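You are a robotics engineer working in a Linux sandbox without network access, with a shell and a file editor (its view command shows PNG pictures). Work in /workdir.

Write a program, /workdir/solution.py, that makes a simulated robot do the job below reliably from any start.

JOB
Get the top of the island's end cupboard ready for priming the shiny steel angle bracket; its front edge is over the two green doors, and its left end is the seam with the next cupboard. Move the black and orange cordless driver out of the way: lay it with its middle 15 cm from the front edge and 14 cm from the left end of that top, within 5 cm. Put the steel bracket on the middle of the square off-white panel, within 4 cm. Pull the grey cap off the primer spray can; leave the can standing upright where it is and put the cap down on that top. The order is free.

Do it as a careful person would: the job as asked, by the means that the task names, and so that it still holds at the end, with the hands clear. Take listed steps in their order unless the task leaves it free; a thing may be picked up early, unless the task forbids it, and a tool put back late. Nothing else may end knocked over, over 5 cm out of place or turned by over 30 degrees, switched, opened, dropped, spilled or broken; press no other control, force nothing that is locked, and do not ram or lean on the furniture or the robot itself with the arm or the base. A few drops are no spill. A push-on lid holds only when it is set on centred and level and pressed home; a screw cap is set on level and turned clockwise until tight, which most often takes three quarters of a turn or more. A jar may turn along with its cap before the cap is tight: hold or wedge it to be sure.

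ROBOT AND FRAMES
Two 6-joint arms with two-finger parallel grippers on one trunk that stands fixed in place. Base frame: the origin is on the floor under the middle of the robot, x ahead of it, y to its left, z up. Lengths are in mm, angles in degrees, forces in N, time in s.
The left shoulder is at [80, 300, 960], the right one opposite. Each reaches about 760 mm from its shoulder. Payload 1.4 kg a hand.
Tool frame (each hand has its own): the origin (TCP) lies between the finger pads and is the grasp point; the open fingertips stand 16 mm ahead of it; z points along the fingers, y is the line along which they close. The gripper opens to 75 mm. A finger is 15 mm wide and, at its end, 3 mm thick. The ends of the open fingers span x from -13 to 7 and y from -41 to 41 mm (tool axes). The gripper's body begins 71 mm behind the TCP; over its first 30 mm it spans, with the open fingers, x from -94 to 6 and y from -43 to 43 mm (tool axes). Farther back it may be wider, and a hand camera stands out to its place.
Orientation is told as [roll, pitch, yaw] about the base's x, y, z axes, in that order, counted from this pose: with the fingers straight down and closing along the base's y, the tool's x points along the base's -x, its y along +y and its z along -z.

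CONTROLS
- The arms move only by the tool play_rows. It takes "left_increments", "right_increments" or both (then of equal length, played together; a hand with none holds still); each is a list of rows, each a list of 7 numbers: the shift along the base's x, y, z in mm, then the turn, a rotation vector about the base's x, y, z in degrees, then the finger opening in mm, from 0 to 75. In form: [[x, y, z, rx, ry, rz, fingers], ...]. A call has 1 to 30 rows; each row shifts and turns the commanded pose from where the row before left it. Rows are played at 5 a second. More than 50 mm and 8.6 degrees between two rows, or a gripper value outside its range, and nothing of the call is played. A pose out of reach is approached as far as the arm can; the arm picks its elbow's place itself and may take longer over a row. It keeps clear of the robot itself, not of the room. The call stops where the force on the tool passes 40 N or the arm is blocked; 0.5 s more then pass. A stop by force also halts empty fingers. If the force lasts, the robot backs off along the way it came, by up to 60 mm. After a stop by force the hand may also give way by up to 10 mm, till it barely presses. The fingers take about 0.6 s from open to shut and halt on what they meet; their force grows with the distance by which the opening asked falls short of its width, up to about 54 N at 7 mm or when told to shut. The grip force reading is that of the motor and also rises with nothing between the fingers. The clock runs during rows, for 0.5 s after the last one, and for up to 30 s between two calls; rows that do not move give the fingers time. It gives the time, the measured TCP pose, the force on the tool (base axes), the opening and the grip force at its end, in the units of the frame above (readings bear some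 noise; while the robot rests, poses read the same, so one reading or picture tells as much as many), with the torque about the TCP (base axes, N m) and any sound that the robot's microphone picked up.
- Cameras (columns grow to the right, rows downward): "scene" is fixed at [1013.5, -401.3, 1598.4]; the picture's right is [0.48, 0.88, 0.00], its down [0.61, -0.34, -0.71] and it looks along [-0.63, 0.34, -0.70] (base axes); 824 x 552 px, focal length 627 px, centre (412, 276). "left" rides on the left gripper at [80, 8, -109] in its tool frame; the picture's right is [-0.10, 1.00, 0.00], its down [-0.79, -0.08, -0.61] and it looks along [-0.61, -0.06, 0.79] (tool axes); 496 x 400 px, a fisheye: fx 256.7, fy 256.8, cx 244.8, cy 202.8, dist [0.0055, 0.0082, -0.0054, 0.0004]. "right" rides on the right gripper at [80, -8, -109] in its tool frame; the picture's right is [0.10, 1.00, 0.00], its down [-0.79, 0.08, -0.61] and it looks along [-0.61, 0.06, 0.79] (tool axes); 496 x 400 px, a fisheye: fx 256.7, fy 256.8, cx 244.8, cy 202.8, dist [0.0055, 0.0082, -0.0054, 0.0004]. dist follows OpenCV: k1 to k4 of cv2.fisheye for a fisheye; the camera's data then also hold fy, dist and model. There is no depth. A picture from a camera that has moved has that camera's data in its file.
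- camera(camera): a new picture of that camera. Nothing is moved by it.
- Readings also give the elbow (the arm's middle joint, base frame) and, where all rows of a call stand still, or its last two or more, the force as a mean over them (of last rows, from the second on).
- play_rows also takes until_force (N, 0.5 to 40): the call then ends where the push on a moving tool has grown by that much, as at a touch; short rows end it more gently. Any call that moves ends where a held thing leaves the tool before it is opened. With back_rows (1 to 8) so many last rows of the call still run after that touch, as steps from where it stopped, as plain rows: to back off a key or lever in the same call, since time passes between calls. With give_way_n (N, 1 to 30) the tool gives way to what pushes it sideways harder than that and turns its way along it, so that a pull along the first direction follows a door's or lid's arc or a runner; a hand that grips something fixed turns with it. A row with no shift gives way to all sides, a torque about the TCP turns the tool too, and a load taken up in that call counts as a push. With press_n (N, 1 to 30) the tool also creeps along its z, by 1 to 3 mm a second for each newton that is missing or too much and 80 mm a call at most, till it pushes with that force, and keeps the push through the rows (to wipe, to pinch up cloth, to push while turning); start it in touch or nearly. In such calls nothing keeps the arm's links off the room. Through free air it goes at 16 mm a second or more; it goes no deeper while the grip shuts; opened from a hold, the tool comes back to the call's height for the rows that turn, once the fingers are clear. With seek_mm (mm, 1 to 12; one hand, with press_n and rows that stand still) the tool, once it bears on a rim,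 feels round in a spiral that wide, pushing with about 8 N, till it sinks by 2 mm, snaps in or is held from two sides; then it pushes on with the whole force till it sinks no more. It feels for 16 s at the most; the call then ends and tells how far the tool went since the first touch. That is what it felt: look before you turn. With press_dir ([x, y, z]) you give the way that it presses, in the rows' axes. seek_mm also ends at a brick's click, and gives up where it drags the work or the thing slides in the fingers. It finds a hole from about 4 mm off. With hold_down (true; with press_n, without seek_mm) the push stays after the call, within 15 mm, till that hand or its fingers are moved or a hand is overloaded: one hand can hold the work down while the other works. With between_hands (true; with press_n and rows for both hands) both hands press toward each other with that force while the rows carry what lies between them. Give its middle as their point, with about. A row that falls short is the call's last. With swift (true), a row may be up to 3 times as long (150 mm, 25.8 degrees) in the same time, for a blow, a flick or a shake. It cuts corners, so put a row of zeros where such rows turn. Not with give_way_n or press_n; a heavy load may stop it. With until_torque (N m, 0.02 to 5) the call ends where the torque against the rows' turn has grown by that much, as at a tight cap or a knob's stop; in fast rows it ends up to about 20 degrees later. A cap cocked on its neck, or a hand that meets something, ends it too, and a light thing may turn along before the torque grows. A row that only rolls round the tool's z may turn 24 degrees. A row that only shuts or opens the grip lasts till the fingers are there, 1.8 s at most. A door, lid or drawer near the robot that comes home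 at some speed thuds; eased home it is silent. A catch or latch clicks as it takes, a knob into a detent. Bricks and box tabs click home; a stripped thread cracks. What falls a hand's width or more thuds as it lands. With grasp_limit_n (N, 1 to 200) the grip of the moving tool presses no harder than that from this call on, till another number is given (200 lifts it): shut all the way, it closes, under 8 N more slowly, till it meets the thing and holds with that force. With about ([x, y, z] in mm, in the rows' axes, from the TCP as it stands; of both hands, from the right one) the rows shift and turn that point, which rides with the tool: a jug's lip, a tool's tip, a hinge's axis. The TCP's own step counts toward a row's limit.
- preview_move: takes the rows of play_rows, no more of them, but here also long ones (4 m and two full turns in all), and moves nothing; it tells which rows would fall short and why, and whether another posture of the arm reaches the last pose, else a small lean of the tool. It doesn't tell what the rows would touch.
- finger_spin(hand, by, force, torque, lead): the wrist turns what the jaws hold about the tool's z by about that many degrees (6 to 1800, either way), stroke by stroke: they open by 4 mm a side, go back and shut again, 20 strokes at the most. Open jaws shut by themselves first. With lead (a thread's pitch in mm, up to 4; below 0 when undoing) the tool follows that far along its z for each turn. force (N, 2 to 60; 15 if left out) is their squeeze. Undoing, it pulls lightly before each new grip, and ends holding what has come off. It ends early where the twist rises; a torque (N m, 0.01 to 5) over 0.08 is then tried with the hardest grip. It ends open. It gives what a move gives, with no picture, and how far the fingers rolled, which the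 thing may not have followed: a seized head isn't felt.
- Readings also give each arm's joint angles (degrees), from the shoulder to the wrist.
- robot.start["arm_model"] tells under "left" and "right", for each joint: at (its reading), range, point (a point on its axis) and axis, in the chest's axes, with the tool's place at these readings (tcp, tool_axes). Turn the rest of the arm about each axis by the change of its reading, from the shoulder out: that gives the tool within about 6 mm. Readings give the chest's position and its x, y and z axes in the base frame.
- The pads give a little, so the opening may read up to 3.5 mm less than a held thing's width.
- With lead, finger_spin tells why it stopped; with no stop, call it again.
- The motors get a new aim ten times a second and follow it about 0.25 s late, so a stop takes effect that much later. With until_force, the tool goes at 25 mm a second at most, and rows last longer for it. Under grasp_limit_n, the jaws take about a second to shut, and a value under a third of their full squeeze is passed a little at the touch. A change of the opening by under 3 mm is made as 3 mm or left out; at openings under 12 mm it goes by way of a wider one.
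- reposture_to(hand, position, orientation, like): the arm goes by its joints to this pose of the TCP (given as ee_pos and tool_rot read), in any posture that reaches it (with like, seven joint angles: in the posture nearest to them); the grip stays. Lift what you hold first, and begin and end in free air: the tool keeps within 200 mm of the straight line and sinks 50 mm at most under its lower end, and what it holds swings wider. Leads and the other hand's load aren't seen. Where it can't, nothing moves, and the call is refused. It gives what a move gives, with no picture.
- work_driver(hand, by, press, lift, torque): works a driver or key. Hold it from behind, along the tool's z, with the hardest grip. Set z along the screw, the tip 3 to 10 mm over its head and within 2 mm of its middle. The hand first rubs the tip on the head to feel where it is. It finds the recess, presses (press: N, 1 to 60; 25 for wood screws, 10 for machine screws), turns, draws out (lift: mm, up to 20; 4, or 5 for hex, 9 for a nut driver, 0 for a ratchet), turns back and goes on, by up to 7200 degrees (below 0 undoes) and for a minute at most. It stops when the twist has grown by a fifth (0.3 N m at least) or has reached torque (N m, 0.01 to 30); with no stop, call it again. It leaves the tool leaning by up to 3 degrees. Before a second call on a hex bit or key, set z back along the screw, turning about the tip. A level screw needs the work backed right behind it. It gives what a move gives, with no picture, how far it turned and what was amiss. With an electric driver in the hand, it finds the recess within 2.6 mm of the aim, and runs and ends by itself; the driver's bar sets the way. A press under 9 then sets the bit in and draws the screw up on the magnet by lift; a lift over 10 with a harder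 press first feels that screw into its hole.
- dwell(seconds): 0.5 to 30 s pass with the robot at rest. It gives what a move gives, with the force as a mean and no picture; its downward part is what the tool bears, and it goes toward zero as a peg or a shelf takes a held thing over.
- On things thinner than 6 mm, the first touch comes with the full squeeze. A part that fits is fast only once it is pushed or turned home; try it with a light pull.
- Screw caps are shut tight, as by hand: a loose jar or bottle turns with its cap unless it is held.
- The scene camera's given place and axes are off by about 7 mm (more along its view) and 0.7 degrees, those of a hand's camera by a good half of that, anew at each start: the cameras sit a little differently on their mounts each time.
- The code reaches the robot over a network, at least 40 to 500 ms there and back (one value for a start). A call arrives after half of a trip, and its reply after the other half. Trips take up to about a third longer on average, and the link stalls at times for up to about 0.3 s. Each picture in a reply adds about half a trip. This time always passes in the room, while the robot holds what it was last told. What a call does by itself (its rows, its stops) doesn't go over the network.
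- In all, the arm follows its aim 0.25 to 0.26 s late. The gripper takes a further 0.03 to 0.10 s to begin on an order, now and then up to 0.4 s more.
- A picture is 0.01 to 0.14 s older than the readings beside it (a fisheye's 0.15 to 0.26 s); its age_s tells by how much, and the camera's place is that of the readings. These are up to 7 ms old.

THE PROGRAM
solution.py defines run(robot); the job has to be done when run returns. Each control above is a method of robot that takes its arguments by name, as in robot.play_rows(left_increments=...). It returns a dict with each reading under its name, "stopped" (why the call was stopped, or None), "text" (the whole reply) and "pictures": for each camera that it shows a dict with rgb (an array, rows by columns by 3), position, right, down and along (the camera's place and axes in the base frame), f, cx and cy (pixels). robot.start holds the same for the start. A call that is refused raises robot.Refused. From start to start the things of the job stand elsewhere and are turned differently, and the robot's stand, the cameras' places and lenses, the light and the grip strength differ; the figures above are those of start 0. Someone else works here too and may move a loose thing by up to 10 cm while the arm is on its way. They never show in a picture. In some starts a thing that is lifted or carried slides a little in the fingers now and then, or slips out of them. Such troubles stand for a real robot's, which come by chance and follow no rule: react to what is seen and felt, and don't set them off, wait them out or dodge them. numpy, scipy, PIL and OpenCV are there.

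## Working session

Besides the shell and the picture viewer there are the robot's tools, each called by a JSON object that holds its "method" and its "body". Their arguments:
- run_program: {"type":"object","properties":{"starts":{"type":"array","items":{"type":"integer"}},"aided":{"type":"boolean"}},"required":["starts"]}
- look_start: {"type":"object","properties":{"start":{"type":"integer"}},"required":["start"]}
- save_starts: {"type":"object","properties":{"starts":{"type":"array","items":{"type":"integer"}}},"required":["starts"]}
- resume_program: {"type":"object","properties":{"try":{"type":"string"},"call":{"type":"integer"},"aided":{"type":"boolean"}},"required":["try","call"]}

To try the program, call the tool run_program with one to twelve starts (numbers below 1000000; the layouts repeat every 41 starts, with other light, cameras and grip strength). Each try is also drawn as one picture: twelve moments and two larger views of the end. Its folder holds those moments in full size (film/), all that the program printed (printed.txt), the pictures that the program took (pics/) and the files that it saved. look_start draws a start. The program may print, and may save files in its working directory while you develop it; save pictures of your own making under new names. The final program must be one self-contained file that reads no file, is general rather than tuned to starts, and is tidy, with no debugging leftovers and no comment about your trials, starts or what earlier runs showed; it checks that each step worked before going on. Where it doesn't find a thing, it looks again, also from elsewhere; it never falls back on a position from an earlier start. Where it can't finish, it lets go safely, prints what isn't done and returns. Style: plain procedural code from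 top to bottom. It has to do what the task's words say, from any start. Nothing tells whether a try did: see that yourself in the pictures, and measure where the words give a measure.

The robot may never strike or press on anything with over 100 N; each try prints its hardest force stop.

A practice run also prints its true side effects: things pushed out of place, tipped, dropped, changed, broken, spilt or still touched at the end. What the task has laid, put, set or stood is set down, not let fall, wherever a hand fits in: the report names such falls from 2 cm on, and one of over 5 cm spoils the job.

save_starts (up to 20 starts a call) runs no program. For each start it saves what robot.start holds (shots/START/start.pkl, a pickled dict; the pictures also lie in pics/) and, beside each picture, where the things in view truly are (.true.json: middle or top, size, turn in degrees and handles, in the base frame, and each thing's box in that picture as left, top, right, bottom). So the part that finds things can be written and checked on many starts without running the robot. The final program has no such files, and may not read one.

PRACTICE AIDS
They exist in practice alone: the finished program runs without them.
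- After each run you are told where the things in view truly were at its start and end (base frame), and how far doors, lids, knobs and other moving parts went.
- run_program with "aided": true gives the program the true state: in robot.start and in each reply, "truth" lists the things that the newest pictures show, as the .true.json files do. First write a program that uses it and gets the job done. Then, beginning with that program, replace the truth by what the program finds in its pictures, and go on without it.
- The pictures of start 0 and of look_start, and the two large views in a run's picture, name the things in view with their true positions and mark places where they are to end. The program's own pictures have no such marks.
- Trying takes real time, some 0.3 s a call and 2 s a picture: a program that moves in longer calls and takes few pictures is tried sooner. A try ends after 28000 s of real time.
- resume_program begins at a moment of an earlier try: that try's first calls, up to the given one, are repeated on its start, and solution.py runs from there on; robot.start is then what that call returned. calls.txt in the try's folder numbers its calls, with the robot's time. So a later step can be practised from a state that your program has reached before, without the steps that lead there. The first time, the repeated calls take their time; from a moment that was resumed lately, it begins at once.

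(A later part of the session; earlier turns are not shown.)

```bash
cd /workdir; cat src/a_head.py src/b_shapes.py src/c_see.py
```

```text
"""Readies the top of the island's end cupboard for priming a steel bracket.

The driver is laid aside, the cap is pulled off the spray can and put down, and the
bracket is set on the panel. Things are found by fitting their shapes to the edges in
the pictures: roughly with the scene camera, then finely with the hand that takes them.

Lengths are in mm, angles in degrees, forces in N.
A place of a thing is [x, y, z of its foot, yaw].
A pose of a hand is [x, y, z, yaw, roll, dip]: roll is the slope of the line along which
the fingers close, and dip turns them about that line, from level (0) to down (90).
"""
import itertools

import cv2
import numpy as np
from scipy.spatial import ConvexHull, cKDTree
from scipy.spatial.distance import cdist
from scipy.spatial.transform import Rotation

HANDS = ("left", "right")
UP = np.array([0.0, 0.0, 1.0])
TOP_Z, TOP_DEPTH, TOP_LENGTH = 870.0, 300.0, 836.0
PANEL_THICK, CAP_FOOT, CAP_HEIGHT, CAN_RADIUS = 18.0, 147.0, 51.0, 33.0


# ---------------------------------------------------------------- shapes

# Each paint: how its lightness and warmth stand out at its edge, how much a contrast of any
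# kind counts there, and the ranges of its lightness and warmth beside those of the wood.
AROUND, DARK, ORANGE, GREY, LABEL, PALE, RIM, STEEL, FINGER, COVER = range(10)
PAINTS = np.array([[0, 0, 0, -9, 9, -9, 9],
                   [-2, 0, 0, -9, -0.35, -9, 0.2],
                   [-0.3, 2, 0, -9, 9, 0.15, 9],
                   [0, -3, 0.4, -0.75, 0.45, -0.35, -0.1],
                   [0, 0, 1, -9, 9, -9, 9],
                   [1, -6, 0.3, 0.03, 0.6, -0.35, -0.06],
                   [0, -4, 0.4, -9, 9, -9, 9],
                   [0, -3, 0.7, -0.85, 0.45, -0.35, -0.05],
                   [-3, 0, 0, -9, 9, -9, 9],
                   [0, 0, 0, -9, 9, -9, 9]], np.float32)


def solid(paint, points):
    """A convex solid: its paint, its corners and the planes of its faces."""
    points = np.array(points, float)
    return paint, points, np.unique(ConvexHull(points).equations.round(4), axis=0)


def box(paint, xs, ys, zs, bevel=0):
    """A box between the given bounds, with its edges bevelled by so much."""
    corners = np.array(list(itertools.product(xs, ys, zs)), float)
    inward = bevel * np.sign(corners.mean(0) - corners)
    return solid(paint, np.unique(np.vstack([corners + inward * (1 - keep) for keep in np.eye(3)]), axis=0))


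def round_solid(paint, profile, lying_at=None):
    """A solid of (height, radius) rings: upright, or lying along x at the given y and z."""
    angles = np.linspace(0, 2 * np.pi, 24, endpoint=False)
    points = np.array([(r * np.cos(a), r * np.sin(a), h) for h, r in profile for a in angles])
    return solid(paint, points if lying_at is None else points[:, ::-1] + (0, *lying_at))


def cap_solid(foot):
    return round_solid(GREY, [(foot, 33), (foot + 47, 33), (foot + CAP_HEIGHT, 30)])


def finger_solids(width):
    """The fingers and the plate behind them, in the tool frame."""
    solids = [box(COVER, (-94, 7), (-64, 64), (-110, -55))]
    rings = [(15, -4, 2.5), (-10, -21, 6.5), (-55, -49, 24.5)]
    for side, pair in itertools.product((1, -1), (rings[:2], rings[1:])):
        solids.append(solid(FINGER, [(x, side * (width / 2 + y), z) for z, back, thick in pair
                                     for x, y in ((6, 0), (6, thick), (back, 0), (back, 2))]))
    return solids


HEAD = (-56.5, 30)
CAN_BODY = [round_solid(paint, [(low, 32.3), (high, 32.3)])
            for paint, low, high in ((DARK, 3.5, 17), (LABEL, 17, 130), (ORANGE, 130, 146))]
SHAPES = {
    "driver": [round_solid(DARK, [(-71, 24), (-61, 29), (30, 30), (50, 26), (72, 24)], HEAD),
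               round_solid(DARK, [(72, 21), (101, 21), (113, 15.5), (120, 7)], HEAD),
               round_solid(ORANGE, [(-45, 31), (-36, 31)], HEAD),
               round_solid(ORANGE, [(23, 31), (32, 31)], HEAD),
               box(DARK, (-22.5, 18), (-38, 76), (12, 48.5), 7), box(DARK, (21, 34), (-23, 3), (25, 38)),
               box(ORANGE, (-6, 2.5), (-11, 57), (47, 50.5)),
               box(DARK, (-34, 58), (69, 88), (4, 68), 3), box(ORANGE, (-36, 62.5), (88, 96), (5, 69)),
               box(DARK, (-43, 67), (96, 146), (0, 73), 5)],
    "bracket": [box(STEEL, (-57, 57), (-25, 25), (0, 3)), box(STEEL, (-60, -57), (-25, 25), (0, 50)),
                box(STEEL, (57, 60), (-25, 25), (0, 50))],
    "panel": [box(RIM, (-100, 100), (-100, 100), (0, 17.5)),
              box(PALE, (-100, 100), (-100, 100), (17.5, PANEL_THICK))],
    "can": CAN_BODY + [cap_solid(145 + 2)],
    "open can": CAN_BODY + [round_solid(LABEL, [(145, 32), (156, 27), (164, 16)])],
    "cap": [cap_solid(0)],
    "trunk": [box(DARK, (-78, 162), (-432, 432), (794, 859)), box(DARK, (-59, -31), (-22, 22), (859, 1250))],
}
TALL, FLAT = ("can", "open can", "driver", "cap"), ("panel", "bracket")
# The turn after which a thing looks the same again.
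SYMMETRY = {"driver": 360, "bracket": 180, "panel": 90, "can": 0, "open can": 0, "cap": 0,
            "trunk": 360}


# The room that things take up, as blocks: x from, x to, y from, y to, z from, z to, and a
# radius by which the block is widened sideways. The top's second block covers what may lie behind it.
BLOCKS = {
    "driver": [(-72, 72, -87, -26, 0, 61, 0), (72, 120, -78, -35, 8, 52, 0), (120, 170, -60, -53, 26, 34, 0),
               (-42, -24, -100, -86, 22, 38, 0), (-23, 18, -26, 70, 11, 51, 0), (-44, 71, 69, 147, 0, 75, 0)],
    "bracket": [(-60, -54, -25, 25, 0, 50, 0), (54, 60, -25, 25, 0, 50, 0), (-54, 54, -25, 25, 0, 6, 0)],
    "panel": [(-100, 100, -100, 100, 0, PANEL_THICK, 0)],
    "can": [(0, 0, 0, 0, 0, CAP_FOOT + CAP_HEIGHT, CAN_RADIUS)],
    "open can": [(0, 0, 0, 0, 0, 179, CAN_RADIUS)],
    "cap": [(0, 0, 0, 0, 0, CAP_HEIGHT, CAN_RADIUS)],
    "top": [(-10, 2000, -TOP_LENGTH, 2000, -TOP_Z, 0, 0), (TOP_DEPTH + 40, 2000, -2000, 2000, 0, 65, 0)],
    "trunk": [(-78, 162, -432, 432, 0, 859, 0), (60, 60, 300, 300, 0, 1000, 45),
              (60, 60, -300, -300, 0, 1000, 45)],
}


def spin(yaw):
    """The matrices of turns about the vertical."""
    c, s = np.cos(np.radians(yaw)), np.sin(np.radians(yaw))
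    o = np.zeros_like(c)
    return np.stack([c, -s, o, s, c, o, o, o, o + 1], -1).reshape(np.shape(yaw) + (3, 3))


def to_base(place, points):
    return np.asarray(points, float) @ spin(place[3]).T + place[:3]


def to_local(place, points):
    return (np.asarray(points, float) - place[:3]) @ spin(place[3])


def turn_matrix(vector):
    return Rotation.from_rotvec(vector, degrees=True).as_matrix()


def wrap(angle, period=360):
    return (angle + period / 2) % period - period / 2


def grid(*ranges):
    return np.array(list(itertools.product(*ranges)), float)


def distance_from(name, place, points):
    """How far the points lie outside a thing's blocks."""
    local = to_local(place, points).T.astype(np.float32)
    nearest = np.inf
    for *bounds, radius in BLOCKS[name]:
        x, y, z = (np.maximum(bounds[2 * i] - local[i], local[i] - bounds[2 * i + 1]) for i in range(3))
        nearest = np.minimum(nearest, corner_distance(corner_distance(x, y) - radius, z))
    return nearest.T


def corner_distance(a, b):
    return np.sqrt(np.maximum(a, 0) ** 2 + np.maximum(b, 0) ** 2) + np.minimum(np.maximum(a, b), 0)


def thing_balls(name):
    """Balls (x, y, z, radius in the thing's own frame) that together stand for a thing."""
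    balls = []
    for *bounds, widening in BLOCKS[name]:
        spans = np.reshape(bounds, (3, 2)) + 0.85 * widening * np.array([[-1, 1], [-1, 1], [0, 0]])
        radius = min(15, np.ptp(spans, axis=1).min() / 2)
        balls.append(grid(*[np.linspace(low + radius, high - radius, int((high - low - 2 * radius) / 35 + 1.9))
                            for low, high in spans], [radius]))
    return np.vstack(balls)

# ---------------------------------------------------------------- seeing

# Marks on the scale of a fit's score, which runs from 0 to 1.
FAINT, FAIR, FOUND, SURE = 0.37, 0.5, 0.57, 0.7


def make_view(picture):
    """A picture made ready for fitting: its lens, pixel rays, lightness and warmth."""
    rgb = np.log(picture["rgb"].astype(np.float32) + 16)
    view = {"at": np.array(picture["position"], float), "dist": picture.get("dist"),
            "axes": np.array([picture[k] for k in ("right", "down", "along")], float),
            "focal": np.array([picture["f"], picture.get("fy", picture["f"])], float),
            "centre": np.array([picture["cx"], picture["cy"]], float),
            "tones": np.dstack([rgb.mean(2), rgb[..., 0] - rgb[..., 2]]),
            "free": np.full(rgb.shape[:2], 1e5, np.float32)}
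    flat = (np.dstack(np.indices(rgb.shape[:2])[::-1]) - view["centre"]) / view["focal"]
    if view["dist"] is None:
        rays = np.dstack([flat, np.ones(flat.shape[:2])])
    else:
        angles = np.linspace(0, 1.5, 200)
        radius = np.linalg.norm(flat, axis=2) + 1e-9
        angle = np.interp(radius, fisheye_radius(view, angles), angles)
        rays = np.dstack([flat * (np.sin(angle) / radius)[..., None], np.cos(angle)])
        view["free"][radius > 1.03] = 0
    view["rays"] = (rays / np.linalg.norm(rays, axis=2, keepdims=True)).astype(np.float32)
    view["free"][[0, -1]] = view["free"][:, [0, -1]] = 0
    return view


def fisheye_radius(view, angle):
    k1, k2, k3, k4 = (float(k) for k in view["dist"])
    square = angle * angle
    return angle * (1 + square * (k1 + square * (k2 + square * (k3 + square * k4))))


def to_pixels(view, seen):
    """The pixels of points that are given in the camera's own axes."""
    if view["dist"] is None:
        scale = 1 / np.maximum(seen[..., 2], 1)
    else:
        off_axis = np.hypot(seen[..., 0], seen[..., 1]) + 1e-6
        scale = fisheye_radius(view, np.minimum(np.arctan2(off_axis, seen[..., 2]), 1.8)) / off_axis
    return seen[..., :2] * scale[..., None] * view["focal"].astype(seen.dtype) \
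        + view["centre"].astype(seen.dtype)


def in_camera(view, points):
    return (points - view["at"]) @ view["axes"].T


def project(view, points):
    return to_pixels(view, in_camera(view, points))


def sample(image, pixels):
    """The image's values at a table of pixels, zero outside of it."""
    return cv2.remap(image, pixels.astype(np.float32), None, cv2.INTER_LINEAR)


def in_sight(view, points):
    """Which of the points lie in the picture and are not hidden."""
    pixels = project(view, points).reshape(-1, points.shape[-2], 2)
    return sample(view["free"], pixels).reshape(points.shape[:-1]) > np.linalg.norm(points - view["at"], axis=-1)


def render(view, solids, place):
    """For each pixel the number of the solid that it shows (-1: none) and its distance."""
    height, width = view["free"].shape
    which = np.full((height, width), -1)
    depth = np.full((height, width), 1e5, np.float32)
    eye = to_local(place, view["at"])
    for number, (_, points, planes) in enumerate(solids):
        pixels = project(view, to_base(place, points))
        margin = 2 + 0.15 * np.ptp(pixels, axis=0).max()
        low = np.clip(pixels.min(0) - margin, 0, (width, height)).astype(int)
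        high = np.clip(pixels.max(0) + margin, 0, (width, height)).astype(int)
        window = np.s_[low[1]:high[1], low[0]:high[0]]
        rays = view["rays"][window]
        enter = np.zeros(rays.shape[:2], np.float32)
        leave = enter + 1e5
        for plane in planes:
            slope = rays @ (view["axes"] @ spin(place[3]) @ plane[:3]).astype(np.float32) + 1e-9
            reach = np.float32(-plane[:3] @ eye - plane[3]) / slope
            enter = np.where(slope < 0, np.maximum(enter, reach), enter)
            leave = np.where(slope > 0, np.minimum(leave, reach), leave)
        hit = (enter < leave) & (enter < depth[window])
        which[window][hit] = number
        depth[window][hit] = enter[hit]
    return which, depth


def hide(view, solids, place, grow):
    """Marks what lies behind the solids, and so many pixels around them, as hidden."""
    depth = render(view, solids, place)[1]
    view["free"] = np.minimum(view["free"], cv2.erode(depth, np.ones((2 * grow + 1,) * 2, np.uint8)))


def hide_balls(view, centres, radii):
    distances = np.linalg.norm(centres - view["at"], axis=1)
    pixels = project(view, centres)
    depth = np.full_like(view["free"], 1e5)
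    for i in np.argsort(-distances):
        if np.abs(pixels[i]).max() < 3000 and distances[i] > radii[i]:
            size = int(view["focal"][0] * (radii[i] + 8) / distances[i])
            cv2.circle(depth, tuple(int(v) for v in pixels[i]), size, float(distances[i] - radii[i]), -1)
    view["free"] = np.minimum(view["free"], depth)


def spread_over(rows, count):
    return rows[np.linspace(0, len(rows) - 1, min(count, len(rows))).astype(int)]


def outline(view, solids, place, count):
    """Points on the edges that the solids would show: where each lies on the thing, its
    outward direction in the picture, and the contrast that is to be expected across it.
    Then points inside of the edges, and the ranges of their tones."""
    which, depth = render(view, solids, place)
    paints = np.array([paint for paint, _, _ in solids] + [AROUND])
    shown = paints[which]
    found = []
    for step in ((0, 1), (1, 0)):
        first = np.s_[:which.shape[0] - step[0], :which.shape[1] - step[1]]
        second = np.s_[step[0]:, step[1]:]
        a, b = shown[first], shown[second]
        edge = (a != b) | ((a == STEEL) & (which[first] != which[second]))
        edge &= (a != COVER) & (b != COVER) & (a * b != ORANGE * LABEL)
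        one = np.argwhere(edge)
        other = one + step
        swap = (depth[tuple(other.T)] < depth[tuple(one.T)])[:, None]
        found.append(np.hstack([np.where(swap, other, one), np.where(swap, one, other)]))
    found = spread_over(np.vstack(found), count)
    inner, outer = tuple(found[:, :2].T), tuple(found[:, 2:].T)
    offsets = np.indices((7, 7)).reshape(2, -1).T - 3
    patch = np.clip(found[:, None, :2] + offsets, 0, np.array(which.shape) - 1)
    beyond = which[patch[..., 0], patch[..., 1]] != which[inner][:, None]
    beyond &= shown[patch[..., 0], patch[..., 1]] == shown[outer][:, None]
    normals = (beyond @ offsets + 0.01 * (found[:, 2:] - found[:, :2]))[:, ::-1]
    normals /= np.linalg.norm(normals, axis=1, keepdims=True) + 1e-9
    rays = (view["rays"][inner] + view["rays"][outer]) / 2 @ view["axes"]
    points = to_local(place, view["at"] + rays * depth[inner][:, None])
    own, behind = PAINTS[shown[inner]], PAINTS[shown[outer]]
    expected = np.c_[own[:, :2] - behind[:, :2], np.maximum(own[:, 2], behind[:, 2])]
    inside = tuple(spread_over(np.argwhere(np.isin(shown, (DARK, ORANGE, GREY, PALE, STEEL, FINGER))), count // 3).T)
    patches = to_local(place, view["at"] + view["rays"][inside] @ view["axes"] * depth[inside][:, None])
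    return points, normals, expected, patches, PAINTS[shown[inside], 3:]


def paint_match(view, seen, ranges):
    """The share of the visible points (in the camera's axes) whose tones lie in their ranges."""
    pixels = to_pixels(view, seen)
    tones, visible = sample(view["tones"], pixels), sample(view["free"], pixels) > np.linalg.norm(seen, axis=2)
    fitting = ((tones > ranges[:, None, 0::2]) & (tones < ranges[:, None, 1::2])).all(2)
    return (fitting & visible).sum(0) / (visible.sum(0) + 0.01)


def edge_strength(change, expected):
    """How well a change of lightness and warmth across an edge suits the expected contrast."""
    signed = change[..., 0] * expected[..., 0] + change[..., 1] * expected[..., 1]
    plain = np.hypot(2.5 * change[..., 0], 4 * change[..., 1])
    return np.maximum(signed + expected[..., 2] * plain, 0)


def middle_of(solids, place):
    return to_base(place, np.mean([points.mean(0) for _, points, _ in solids], axis=0))


def pixel_size(view, solids, place):
    """The millimetres that one pixel spans at a thing."""
    return np.linalg.norm(middle_of(solids, place) - view["at"]) / view["focal"][0]


def search(view, name, centre, shifts, yaws):
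    """The three likeliest places of a thing among the given shifts from a centre and yaws, with scores."""
    blur = 3 / pixel_size(view, SHAPES[name], np.r_[centre, 0])
    image = np.dstack([cv2.GaussianBlur(view["tones"], (0, 0), blur), view["free"]])
    moved = (shifts @ view["axes"].T).astype(np.float32)
    scores = np.zeros((len(yaws), len(shifts)))
    for row, yaw in enumerate(yaws):
        place = np.r_[centre, yaw]
        points, normals, expected, patches, ranges = outline(view, SHAPES[name], place, 90)
        if len(points) < 20 or len(patches) == 0:
            continue
        seen, inside = (in_camera(view, to_base(place, p)).astype(np.float32)[:, None] + moved
                        for p in (points, patches))
        pixels, across = to_pixels(view, seen), (1.7 * blur * normals[:, None]).astype(np.float32)
        inner, outer = sample(image, pixels - across), sample(image, pixels + across)
        visible = np.minimum(inner[..., 2], outer[..., 2]) > seen[..., 2]
        strength = np.tanh(edge_strength(inner - outer, expected[:, None]))
        scores[row] = (strength * visible).sum(0) / (0.7 * visible.sum(0) + 0.3 * len(points))
        scores[row] *= 0.3 + 0.7 * paint_match(view, inside, ranges)
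    places = []
    while not places or (len(places) < 3 and scores.max() > 0):
        row, column = np.unravel_index(scores.argmax(), scores.shape)
        places.append((np.r_[centre + shifts[column], yaws[row]], scores.max()))
        alike = np.abs(wrap(np.array(yaws) - yaws[row], SYMMETRY[name] or 360)) < 25
        scores[np.ix_(alike, np.linalg.norm(shifts - shifts[column], axis=1) < 15)] = 0
    return places


def tilted(view, state):
    """The view with its camera turned about the hand by the state's last two numbers."""
    turn, pivot = turn_matrix([state[4], state[5], 0]), view.get("pivot", view["at"])
    return dict(view, at=pivot + turn @ (view["at"] - pivot), axes=view["axes"] @ turn.T)


def refine(view, solids, state, prior, slack, by_paint=0.7, span=7):
    """Slides a shape onto the picture's edges from about span mm away. The state is its place
    and the tilt of the camera; slack says how far each number may stray from the prior.
    Returns the state and how much of the shape the picture bears out (0 to 1)."""
    state, image = np.array(state, float), cv2.GaussianBlur(view["tones"], (0, 0), 0.7)
    pixel = pixel_size(view, solids, state)
    for reach in (*np.geomspace(np.clip(span / pixel, 3, 9), 1.2, 4), 1.0):
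        camera = tilted(view, state)
        points, normals, expected, patches, ranges = outline(camera, solids, state[:4], 400)
        if len(points) < 20 or len(patches) == 0:
            return state, 0.0
        pixels = project(camera, to_base(state, points))
        distances = np.linalg.norm(to_base(state, points) - camera["at"], axis=1)
        visible = in_sight(camera, to_base(state, points))
        steps = np.arange(-int(3 * reach), int(3 * reach) + 0.1, 0.5)
        line = pixels[:, None] + steps[:, None] * normals[:, None]
        across, along = normals[:, None], normals[:, None, ::-1] * (1, -1)
        change = sum(sample(image, line - across + k * along) - sample(image, line + across + k * along)
                     for k in (-1.5, 0, 1.5)) / 3
        strength = edge_strength(change, expected[:, None])
        strength *= visible[:, None] & (sample(view["free"], line) > distances[:, None])
        pull = (strength / (strength.max(1, keepdims=True) + 0.15)) ** 2
        slopes = np.array([((project(tilted(view, state + d), to_base(state + d, points)) - pixels)
                            * normals).sum(1) * 10 for d in np.eye(6) / 10]).T
        step = np.zeros(6)
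        for _ in range(8):
            weights = pull * np.exp(-0.5 * ((steps - (slopes @ step)[:, None]) / reach) ** 2)
            total = weights.sum(1)
            trusted = slopes.T * total / (total + 0.5) * 100 / len(points) / reach ** 2
            step = np.linalg.solve(trusted @ slopes + np.diag(slack ** -2.0),
                                   trusted @ (weights @ steps / (total + 1e-9))
                                   + (prior - state) / slack ** 2)
        state += step
    on_edge = np.abs(steps - (slopes @ step)[:, None]) <= 1
    borne = np.tanh(2.5 * (strength * on_edge).max(1))
    painted = paint_match(view, in_camera(tilted(view, state), to_base(state, patches))[:, None], ranges)
    return state, borne.sum() / (0.8 * visible.sum() + 0.2 * len(points)) * (1 - by_paint * (1 - painted[0]))


def best_fit(fits):
    return max(fits, key=lambda fit: fit[1], default=(None, 0.0))


def locate(view, name, centre, shifts, yaws, tilt=(0, 0)):
    """The state of the best fit of a thing around a centre, and its score.
    A hand is not quite where it is read to be, so its view may rise and tilt. The scene camera
    may be off along its view, so there the fit is slid along the line of sight onto its footing."""
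    give = 2.5 if "pivot" in view else 0.01
    slack, fits = np.array([300, 300, 9, 300 if SYMMETRY[name] else 0.01, give, give]), []
    for place, _ in search(tilted(view, np.r_[centre, 0, tilt]), name, centre, shifts, yaws):
        state, score = refine(view, SHAPES[name], np.r_[place, tilt], np.r_[place, tilt], slack)
        if "pivot" not in view:
            sight = middle_of(SHAPES[name], state) - view["at"]
            state[:3] += sight * (place[2] - state[2]) / sight[2]
        fits.append((state, score))
    return best_fit(fits)


def aim(view, name, things, expected, slack, tilts):
    """The state in which a hand's camera sees a thing that is expected within the slack, and its score.
    The other things in view tell how the hand is turned; the thing itself then tells its place."""
    place, others = things[name], set(things) & set(TALL + FLAT) - {name}
    together = SHAPES[name] + [solid(paint, to_local(place, to_base(things[other], points)))
                               for other in sorted(others) for paint, points, _ in SHAPES[other]]
    shifts = grid(*[np.linspace(-2.4, 2.4, 11)] * 3) * slack[:3]
    starts = []
    for tilt in expected[4:] + tilts:
        found, score = search(tilted(view, np.r_[expected[:4], tilt]), name, expected[:3], shifts, [expected[3]])[0]
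        starts.append((np.r_[found, tilt], score))
    starts = [expected] + [start for start, _ in sorted(starts, key=lambda start: -start[1])[:5]]
    state = max((refine(view, together, start, expected, slack, 0.2, span) for start in starts for span in (7, 2)),
                key=lambda fit: fit[1] - 0.004 * np.sum(((fit[0] - expected) / slack) ** 2))[0]
    for other in others & set(TALL):
        hide(view, SHAPES[other], things[other], 5)
    slack = np.array([3, 3, 3, 2 if SYMMETRY[name] else 0.01, 0.2, 0.2])
    return refine(view, SHAPES[name], state, state, slack, 0.2, 2)


def measure_against_wood(view, top):
    """Makes the view's tones count from those of the top's bare wood."""
    points = to_base(top, grid(range(20, 290, 10), range(-810, 0, 10), [0]))
    tones = sample(view["tones"], project(view, points)[None])[0, in_sight(view, points)]
    tones = tones if len(tones) > 50 else view["tones"].reshape(-1, 2)[::50]
    tones = tones[tones[:, 0] > np.percentile(tones[:, 0], 90) - 0.7]
    warmth = np.percentile(tones[:, 1], 70, method="nearest")
    view["tones"] = view["tones"] - np.median(tones[np.abs(tones[:, 1] - warmth) < 0.06], axis=0)


def find_top(view):
    """The place of the top's front left corner (x along its depth) and the fit's score.
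    Seen from above it is a strip of wood with a seam at its left, whose edges stop at its right end."""
    xs, ys = np.arange(100.0, 900, 2), np.arange(-1000.0, 800, 2)
    flat = np.dstack([*np.meshgrid(xs, ys, indexing="ij"), np.full((len(xs), len(ys)), TOP_Z)])
    deep, long = int(TOP_DEPTH / 2), int(TOP_LENGTH / 2)
    rows, columns = np.arange(20, len(xs) - deep - 20), np.arange(long + 80, len(ys) - 20)
    neutral, bright = np.percentile(view["tones"][..., 1], 15), np.percentile(view["tones"][..., 0], 90)
    fits, square = [], np.ones((3, 3), np.uint8)
    for yaw in np.arange(-10, 10.1, 1.0):
        points = flat @ spin(yaw).T
        visible = cv2.erode(in_sight(view, points).astype(np.float32), square, iterations=2)[..., None]
        tones = sample(view["tones"], project(view, points))
        wood = np.clip((tones[..., 1:] - neutral) / 0.07 - 1, 0, 1)
        wood *= np.clip((tones[..., :1] - bright) / 0.4 + 2.2, 0, 1)
        wood = np.minimum(visible_mean(wood, visible, (long, deep))[..., 0] / 0.55, 1)
        front, side = (np.roll(tones, 1, axis) - np.roll(tones, -1, axis) for axis in (0, 1))
        front = cv2.blur(front * visible, (long // 4, 1))
        side = visible_mean(np.clip(cv2.blur(side, (1, 7)), -0.06, 0.06), visible, (1, deep - 10))
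        stretch = cv2.dilate(np.tanh(edge_strength(front, np.float32([0, 0, 2]))), square)
        crosswise = cv2.dilate(np.tanh(edge_strength(side, np.float32([0, 0, 6])) ** 2), square)
        lengthwise, edges = cv2.blur(stretch, (long * 3 // 4, 1)), ((0, 2), (deep - 4, 1), (deep, 1))
        terms = [(wood, deep // 2, -long // 2, 4)] + [(lengthwise, x, -long // 2, w) for x, w in edges]
        terms += [(stretch, x, -long - 65, -w / 2) for x, w in edges]
        terms += [(crosswise, deep // 2, y, 0.8) for y in (9, 0, -9, 9 - long, -long)]
        score = sum(w * image[np.ix_(rows + x, columns + y)] for image, x, y, w in terms) / 12
        row, column = np.unravel_index(score.argmax(), score.shape)
        fits.append((np.r_[points[rows[row] - 4, columns[column]], yaw], score[row, column]))
    return best_fit(fits)


def visible_mean(image, visible, size):
    """The image's means over windows of a size, which count less where much is hidden."""
    return np.atleast_3d(cv2.blur(image * visible, size)) / np.atleast_3d(0.3 + 0.7 * cv2.blur(visible, size))


def find_hand_mount(view, pose):
    """How far a hand's camera sits off its given place (tool axes), from how it sees the open fingers,
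    and the fit's score."""
    own = seen_from_tool(view, pose)
    slack = np.array([3, 4, 3, 0.01, 0.01, 0.01])
    state, score = best_fit(refine(own, finger_solids(75), np.r_[shift, 0, 0, 0, 0], np.zeros(6), slack)
                            for shift in grid((-3, 3), (-3, 3)))
    return -state[:3] * (score > FAIR), score


def seen_from_tool(view, pose):
    return dict(view, at=(view["at"] - pose[:3]) @ axes_of(pose), axes=view["axes"] @ axes_of(pose))


def find_scene_mount(view):
    """The scene camera's true place and axes, from how it sees the robot's own trunk, and the fit's score."""
    view = dict(view, tones=view["tones"] - np.float32([np.percentile(view["tones"][..., 0], 70), 0.2]))
    slack, steps = np.array([12, 12, 7, 0.7, 0.7, 0.7]), range(-48, 49, 4)
    state, score = best_fit(refine(view, SHAPES["trunk"], np.r_[place, 0, 0], np.zeros(6), slack)
                            for place, _ in search(view, "trunk", np.zeros(3), grid(steps, steps, [0]), [-1.5, 0, 1.5]))
    if score < FAIR:
        return {}, score
    camera = tilted(view, state)
    return {"at": to_local(state, camera["at"]), "axes": camera["axes"] @ spin(state[3])}, score
```

```bash
cd /workdir; cat src/d_arm.py src/e_look.py src/f_move.py
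```

```text
# ---------------------------------------------------------------- the arms

DOWN = np.diag([-1.0, 1.0, -1.0])
SIDE = {"left": 1, "right": -1}
UPPER_ARM, FOREARM, WRIST_LINK = 264.0, 252.2, 73.9
UPPER_ARM_BALLS = 4
JOINT_RANGES = np.array([(-140, 140), (-88, 118), (14, 175), (-88, 88), (-88, 88), (-118, 118)])
JOINT_STIFFNESS = np.array([80, 80, 80, 11, 10, 10])  # N m per radian


def axes_of(poses):
    """The tool's axes, as columns, for any number of poses."""
    angles = np.reshape(poses, (-1, 6))[:, 3:] - (0, 0, 90)
    turns = Rotation.from_euler("ZXY", angles, degrees=True).as_matrix()
    return (turns @ DOWN).reshape(np.shape(poses)[:-1] + (3, 3))


def pose_of(job, hand):
    """The hand's pose at the last reading."""
    turn = Rotation.from_euler("xyz", job["now"][hand + "_tool_rot"], degrees=True)
    return pose_from(job["now"][hand + "_ee_pos"], turn.as_matrix() @ DOWN)


def posture(hand, poses):
    """For each pose the six joints' points and axes, and the degrees left to the nearest limit."""
    axes = axes_of(poses)
    across, ahead = axes[..., 0], axes[..., 2]
    wrist = poses[..., :3] - 43.7 * across - 166.5 * ahead
    foot = np.array([60, 300 * SIDE[hand], 960.0])
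    swing = np.arctan2(wrist[..., 1] - foot[1], wrist[..., 0] - foot[0])
    outward = np.stack([np.cos(swing), np.sin(swing), 0 * swing], -1)
    hinge = np.cross(UP, outward)
    side = np.arcsin(np.clip(np.vecdot(ahead, hinge), -0.9999, 0.9999))
    link = (ahead - np.sin(side)[..., None] * hinge) / np.cos(side)[..., None]
    slope = np.arctan2(np.vecdot(link, outward), link[..., 2]) % (2 * np.pi)
    shoulder, knuckle = foot + 20 * outward, wrist - WRIST_LINK * link
    far, high = np.vecdot(knuckle - shoulder, outward), knuckle[..., 2] - foot[2]
    cosine = (far ** 2 + high ** 2 - UPPER_ARM ** 2 - FOREARM ** 2) / (2 * UPPER_ARM * FOREARM)
    bend = np.arccos(np.clip(cosine, -1, 1))
    lean = np.arctan2(far, high) - np.arctan2(FOREARM * np.sin(bend), UPPER_ARM + FOREARM * np.cos(bend))
    elbow = shoulder + UPPER_ARM * (np.sin(lean)[..., None] * outward + np.cos(lean)[..., None] * UP)
    unrolled = np.cross(hinge, link)
    roll = np.arctan2(np.vecdot(np.cross(unrolled, across), ahead), np.vecdot(unrolled, across))
    fold = bend + np.radians(13.76)
    angles = np.degrees(np.stack([swing, lean, fold, slope - lean - fold, side, roll], -1))
    spare = np.minimum(angles - JOINT_RANGES[:, 0], JOINT_RANGES[:, 1] - angles)
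    spare[..., 2] = np.minimum(spare[..., 2], (0.98 - cosine) * 100)
    points = np.stack([foot + 0 * wrist, shoulder, elbow, knuckle, wrist, wrist], -2)
    return points, np.stack([UP + 0 * hinge, hinge, hinge, hinge, -unrolled, ahead], -2), spare.min(-1)


def pose_from(position, axes):
    return np.r_[position, Rotation.from_matrix(axes @ DOWN).as_euler("ZXY", degrees=True) + (0, 0, 90)]


def pushing(hand, pose, lift, at):
    """The pose to ask for so that the soft joints, held at the given pose, lift a point with so many N."""
    points, axes, _ = posture(hand, pose)
    angles = np.degrees(np.cross(axes, at - points) @ UP * lift / 1000 / JOINT_STIFFNESS)
    position, tool = pose[:3], axes_of(pose)
    for point, axis, angle in zip(points[::-1], axes[::-1], angles[::-1]):
        turn = turn_matrix(axis * angle)
        position, tool = point + turn @ (position - point), turn @ tool
    return pose_from(position, tool)


def backed(poses, distance):
    """The poses drawn back along their fingers."""
    return np.concatenate([poses[..., :3] - distance * axes_of(poses)[..., 2], poses[..., 3:]], -1)


def raised(poses, height):
    return poses + (0, 0, height, 0, 0, 0)


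def hand_balls(width):
    """Balls (x, y, z, radius in the tool frame) that together stand for a hand."""
    finger = [(1, 2, 11, 6), (1, 3, -4, 6), (-11, 3, -4, 6), (0, 5, -21, 8), (-21, 3, -21, 7),
              (-2, 10, -39, 10), (-32, 5, -39, 9), (-3, 15, -57, 12), (-28, 12, -57, 12),
              (-54, 9, -61, 12), (-82, 9, -68, 13)]
    balls = [(x, side * (width / 2 + y), z, r) for x, y, z, r in finger for side in (1, -1)]
    balls += [(x, y, -82, 17) for x in (-10, -44, -78) for y in (-28, 0, 28)]
    balls += [(-44, 0, z, 33) for z in (-115, -145, -175)] + [(-78, 0, -108, 20)]
    balls += [(x, 0, -120, 11) for x in (0, 20, 40, 60)] + [(84, 0, -116, 21)]
    return np.array(balls, float)


def arm_balls(hand, poses, balls):
    """The centres and radii of the hand's balls, followed by those of the arm's links."""
    points, axes, _ = posture(hand, poses)
    centres = [poses[..., None, :3] + balls[:, :3] @ np.swapaxes(axes_of(poses), -1, -2)]
    centres += [points[..., 4:5, :] + 62 * axes[..., 4:5, :], points[..., 3:5, :].mean(-2, keepdims=True)]
    centres += [points[..., i, None, :] + share * (points[..., i - 1, None, :] - points[..., i, None, :])
                for i, shares in ((3, (0, 0.2, 0.4, 0.6, 0.8, 1)), (2, (0.25, 0.5, 0.75, 1))) for share in shares]
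    return np.concatenate(centres, -2), np.r_[balls[:, 3], 46, 48, 48, 48, 54, 62, 70, 75, [46] * UPPER_ARM_BALLS]


# ---------------------------------------------------------------- looking about

NEARBY = grid(range(-18, 19, 3), range(-18, 19, 3), [0])


def balls_of(job, hand):
    """The balls of a hand as it is now, with those of what it holds."""
    return np.vstack([hand_balls(job["now"][hand + "_width"]), job["load"][hand]])


def hide_arms(job, view, hands):
    for hand in hands:
        hide_balls(view, *arm_balls(hand, pose_of(job, hand), balls_of(job, hand)))


def take_view(job, camera):
    """A new picture from the camera's true place, with the robot's own parts marked as hidden."""
    view = make_view(job["robot"].camera(camera=camera)["pictures"][camera])
    if camera == "scene":
        view.update(job["mounts"]["scene"])
    else:
        pose = pose_of(job, camera)
        view.update(at=view["at"] + axes_of(pose) @ job["mounts"][camera], pivot=pose[:3])
        own = seen_from_tool(view, pose)
        hide(own, finger_solids(job["now"][camera + "_width"]), np.zeros(4), 5)
        view["free"] = own["free"]
    hide_arms(job, view, [hand for hand in HANDS if hand != camera])
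    if "top" in job["things"]:
        measure_against_wood(view, job["things"]["top"])
    return view


def look_for_top(job):
    """Finds the top, and keeps the clearest sight of it so far."""
    top, score = find_top(take_view(job, "scene"))
    if score > job["top score"]:
        job["things"]["top"], job["top score"] = top, score


def free_spots(job, name, spots):
    """Those of the spots on the top where the thing could stand, raised where the panel lies."""
    for other, place in job["things"].items():
        if other in SYMMETRY and name not in (other, "panel") and other != "panel":
            spots = spots[distance_from(other, place, spots + 25 * UP) > 18]
    if name != "panel" and "panel" in job["things"]:
        spots = spots + PANEL_THICK * UP * (distance_from("panel", job["things"]["panel"], spots + UP) < 0)[:, None]
    return spots


def is_plausible(job, view, name, state):
    """Whether a fitted thing stands on the top, and, if a hand sees it, near enough to be told apart."""
    x, y, z = to_local(job["things"]["top"], state[:3])
    return (-15 < x < TOP_DEPTH + 15 and -TOP_LENGTH - 15 < y < 15 and -20 < z < PANEL_THICK + 20
            and np.abs(state[4:]).max() < 8 and ("pivot" not in view or pixel_size(view, SHAPES[name], state) < 2.2))


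def find(job, view, name):
    """Looks for a thing at its last place, then all over the top. Returns its place or None.
    What a hand has sought in vain at its last place has to be seen clearly."""
    last, doubted, fits = job["things"].get(name), name in job["doubted"], []
    if last is not None and not doubted:
        state, score = locate(view, name, last[:3], NEARBY, [last[3]])
        shift = np.linalg.norm(state[:2] - last[:2])
        if score > SURE and shift < 6:
            return np.r_[state[:2], last[2], state[3]]
        fits.append((state, score + 0.12 * (shift < 20)))
    for along in np.arange(0.125, 1, 0.25) * TOP_LENGTH:
        centre = to_base(job["things"]["top"], (TOP_DEPTH / 2, -along, 0))
        spots = free_spots(job, name, centre + grid(range(-156, 157, 6), range(-108, 109, 6), [0]))
        state, score = locate(view, name, centre, spots - centre, np.arange(0, SYMMETRY[name] or 1, 10))
        if score > FAINT:
            fits += [(state, score), locate(view, name, state[:3], NEARBY, [state[3]], state[4:])]
    state, score = best_fit(fit for fit in fits if is_plausible(job, view, name, fit[0]))
    if score < (SURE if doubted or "pivot" in view else FOUND):
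        return None
    return np.r_[state[:2], TOP_Z + PANEL_THICK * (state[2] > TOP_Z + PANEL_THICK / 2), state[3]]


def survey(job, camera, names):
    """Brings the places of the named things up to date with one picture, and notes those not seen."""
    view = take_view(job, camera)
    for name in TALL + FLAT:
        if name in names:
            place = find(job, view, name)
            if place is None:
                job["missing"].add(name)
            else:
                job["missing"].discard(name)
                job["things"][name] = place
        if name in TALL and name in job["things"] and name not in job["missing"]:
            hide(view, SHAPES[name], job["things"][name], 2)


def check_cap(job):
    """Goes by the scene camera where it disagrees about whether the can has its cap on."""
    things, view = job["things"], take_view(job, "scene")
    for name, other in (("can", "open can"), ("open can", "can")):
        if name in things:
            believed, seen = (locate(view, kind, things[name][:3], NEARBY, [0])[1] for kind in (name, other))
            if seen > max(FOUND, believed) + 0.05:
                things[other] = things.pop(name)
                things.pop("cap", None)
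            return


def moved_things(job):
    """The things that the scene camera should see at their places, but doesn't."""
    view, moved = take_view(job, "scene"), []
    for name in TALL + FLAT[::-1]:
        place = job["things"].get(name)
        if place is None or name in job["missing"]:
            continue
        edge = to_base(place, outline(view, SHAPES[name], place, 100)[0])
        if name not in job["gripped"].values() and len(edge) and in_sight(view, edge).mean() > 0.55:
            state, score = locate(view, name, place[:3], NEARBY, [place[3]])
            if score < FAINT or (score > FAIR and np.linalg.norm(state[:2] - place[:2]) > 14):
                moved.append(name)
        hide(view, SHAPES[name], place, 2)
    return moved


# ---------------------------------------------------------------- moving

WANTED_GAP, FINGER_BALLS = 32.0, 14
TURN_WORTH = np.array([1, 1, 1, 3, 3, 3])  # mm of a hand's travel that each number of a pose stands for


def gaps(job, hand, poses, balls, taking=None):
    """For each pose: the room left to the joints' limits, the other arm and each thing.
    The fingers may come close to the thing that they are taking."""
    centres, radii = arm_balls(hand, poses, balls)
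    other = HANDS[hand == "left"]
    found = [5 * posture(hand, poses)[2],
             gap_between(centres, radii, *arm_balls(other, pose_of(job, other), balls_of(job, other)))]
    for name, place in job["things"].items():
        some = np.s_[FINGER_BALLS * (name == taking):-UPPER_ARM_BALLS]
        found.append((distance_from(name, place, centres[..., some, :]) - radii[some]).min(-1))
    return np.stack(found, -1)


def gap_between(centres, radii, other_centres, other_radii):
    """The least gap between each of several sets of balls and one other set, if it is small."""
    found = np.full(centres.shape[:-1], 2 * WANTED_GAP)
    close = cKDTree(other_centres).query(centres, distance_upper_bound=150)[0] < 150
    if close.any():
        found[close] = (cdist(centres[close], other_centres) - other_radii).min(1) \
            - np.broadcast_to(radii, close.shape)[close]
    return found.min(-1)


def crowding(found):
    """A cost that grows as the gaps fall short of the wanted one, and steeply near a touch."""
    return (np.maximum(WANTED_GAP - found, 0) ** 2 / 10 + np.maximum(6 - found, 0) * 60).sum(-1)


def between(corners, count):
    """So many poses on each leg from one corner to the next, the first corner left out."""
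    shares = np.linspace(0, 1, count + 1)[1:, None]
    poses = corners[..., :-1, None, :] + shares * np.diff(corners, axis=-2)[..., None, :]
    return poses.reshape(corners.shape[:-2] + (-1, 6))


def plan_route(job, hand, goal):
    """The corners of a short way to the goal that keeps clear of everything.
    What the hand holds is kept low and well over the top."""
    start, balls = pose_of(job, hand), balls_of(job, hand)
    best = np.linspace(start, goal, 4)
    crowded = crowding(gaps(job, hand, np.linspace(start, goal, 40), balls))
    if crowded.max() <= max(crowded[0], crowded[-1]) + 1:
        return best
    spread = np.array([70, 70, 70, 25, 8, 15]) * np.array([[0], [1], [1], [0]])
    for _ in range(16):
        routes = best + job["random"].normal(size=(60, 4, 6)) * spread * job["random"].integers(2, size=(60, 4, 6))
        routes[0] = best
        poses = between(routes, 8)
        crowded = crowding(gaps(job, hand, poses, balls))
        if len(job["load"][hand]):
            over = to_local(job["things"]["top"], poses[..., :3])
            crowded += 0.1 * over[..., 2] + 3 * np.maximum(np.abs(over[..., 0] - TOP_DEPTH / 2) - 105, 0)
        length = np.linalg.norm(np.diff(routes, axis=1) * TURN_WORTH, axis=2).sum(1)
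        best = routes[np.argmin(crowded.mean(1) + 0.3 * crowded.max(1) + 0.05 * length)]
        spread = spread * 0.87
    least = gaps(job, hand, np.vstack([start, between(best, 25)]), balls)
    if (least.min(0) < np.minimum(4, least[[0, -1]].min(0) - 4)).any():
        raise RuntimeError(f"no clear way for the {hand} hand")
    return best


def rows_along(poses, opening):
    """The rows from each pose to the next, and two that let the hand come to rest."""
    turns = Rotation.from_matrix(axes_of(poses))
    steps = np.c_[np.diff(poses[:, :3], axis=0), (turns[1:] * turns[:-1].inv()).as_rotvec(degrees=True)]
    return [[*map(float, step), float(opening)] for step in np.vstack([steps, np.zeros((2, 6))])]


def play(job, paths):
    """Shifts and turns the hands as their paths (poses, by hand) do."""
    rows = {hand + "_increments": rows_along(path, job["opening"][hand]) for hand, path in paths.items()}
    for first in range(0, max(map(len, rows.values())), 30):
        job["now"] = job["robot"].play_rows(**{key: some[first:first + 30] for key, some in rows.items()})
        if job["now"]["stopped"]:
            raise RuntimeError(f"a move was stopped: {job['now']['stopped']}")


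def glide(job, hand, corners, pace=20):
    """Plays straight legs between the corners, at so many mm a row."""
    path = [corners[0]]
    for corner in corners[1:]:
        rows = int(np.linalg.norm((corner - path[-1]) * TURN_WORTH) / pace) + 1
        path += list(np.linspace(path[-1], corner, rows + 1)[1:])
    play(job, {hand: np.array(path)})


def settle(job, hand, goal, within):
    """Takes out what the soft joints have left the hand short of its goal."""
    for _ in range(3):
        miss = np.linalg.norm((goal - pose_of(job, hand)) * TURN_WORTH)
        if miss < within:
            return
        if miss > 45:
            break
        glide(job, hand, [pose_of(job, hand), goal], 8)
    if np.linalg.norm((goal - pose_of(job, hand)) * TURN_WORTH) > 12 + within:
        raise RuntimeError(f"the {hand} hand is held back")


def go_straight(job, hand, goal, within=6, pace=12):
    glide(job, hand, [pose_of(job, hand), goal], pace)
    settle(job, hand, goal, within)


def travel(job, hand, goal, within=12, pace=20):
    glide(job, hand, plan_route(job, hand, goal), pace)
    settle(job, hand, goal, within)


def set_fingers(job, hand, opening):
    """Opens or shuts the fingers and returns the width at which they halt."""
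    job["opening"][hand] = opening
    play(job, {hand: np.tile(pose_of(job, hand), (2, 1))})
    return job["now"][hand + "_width"]
```

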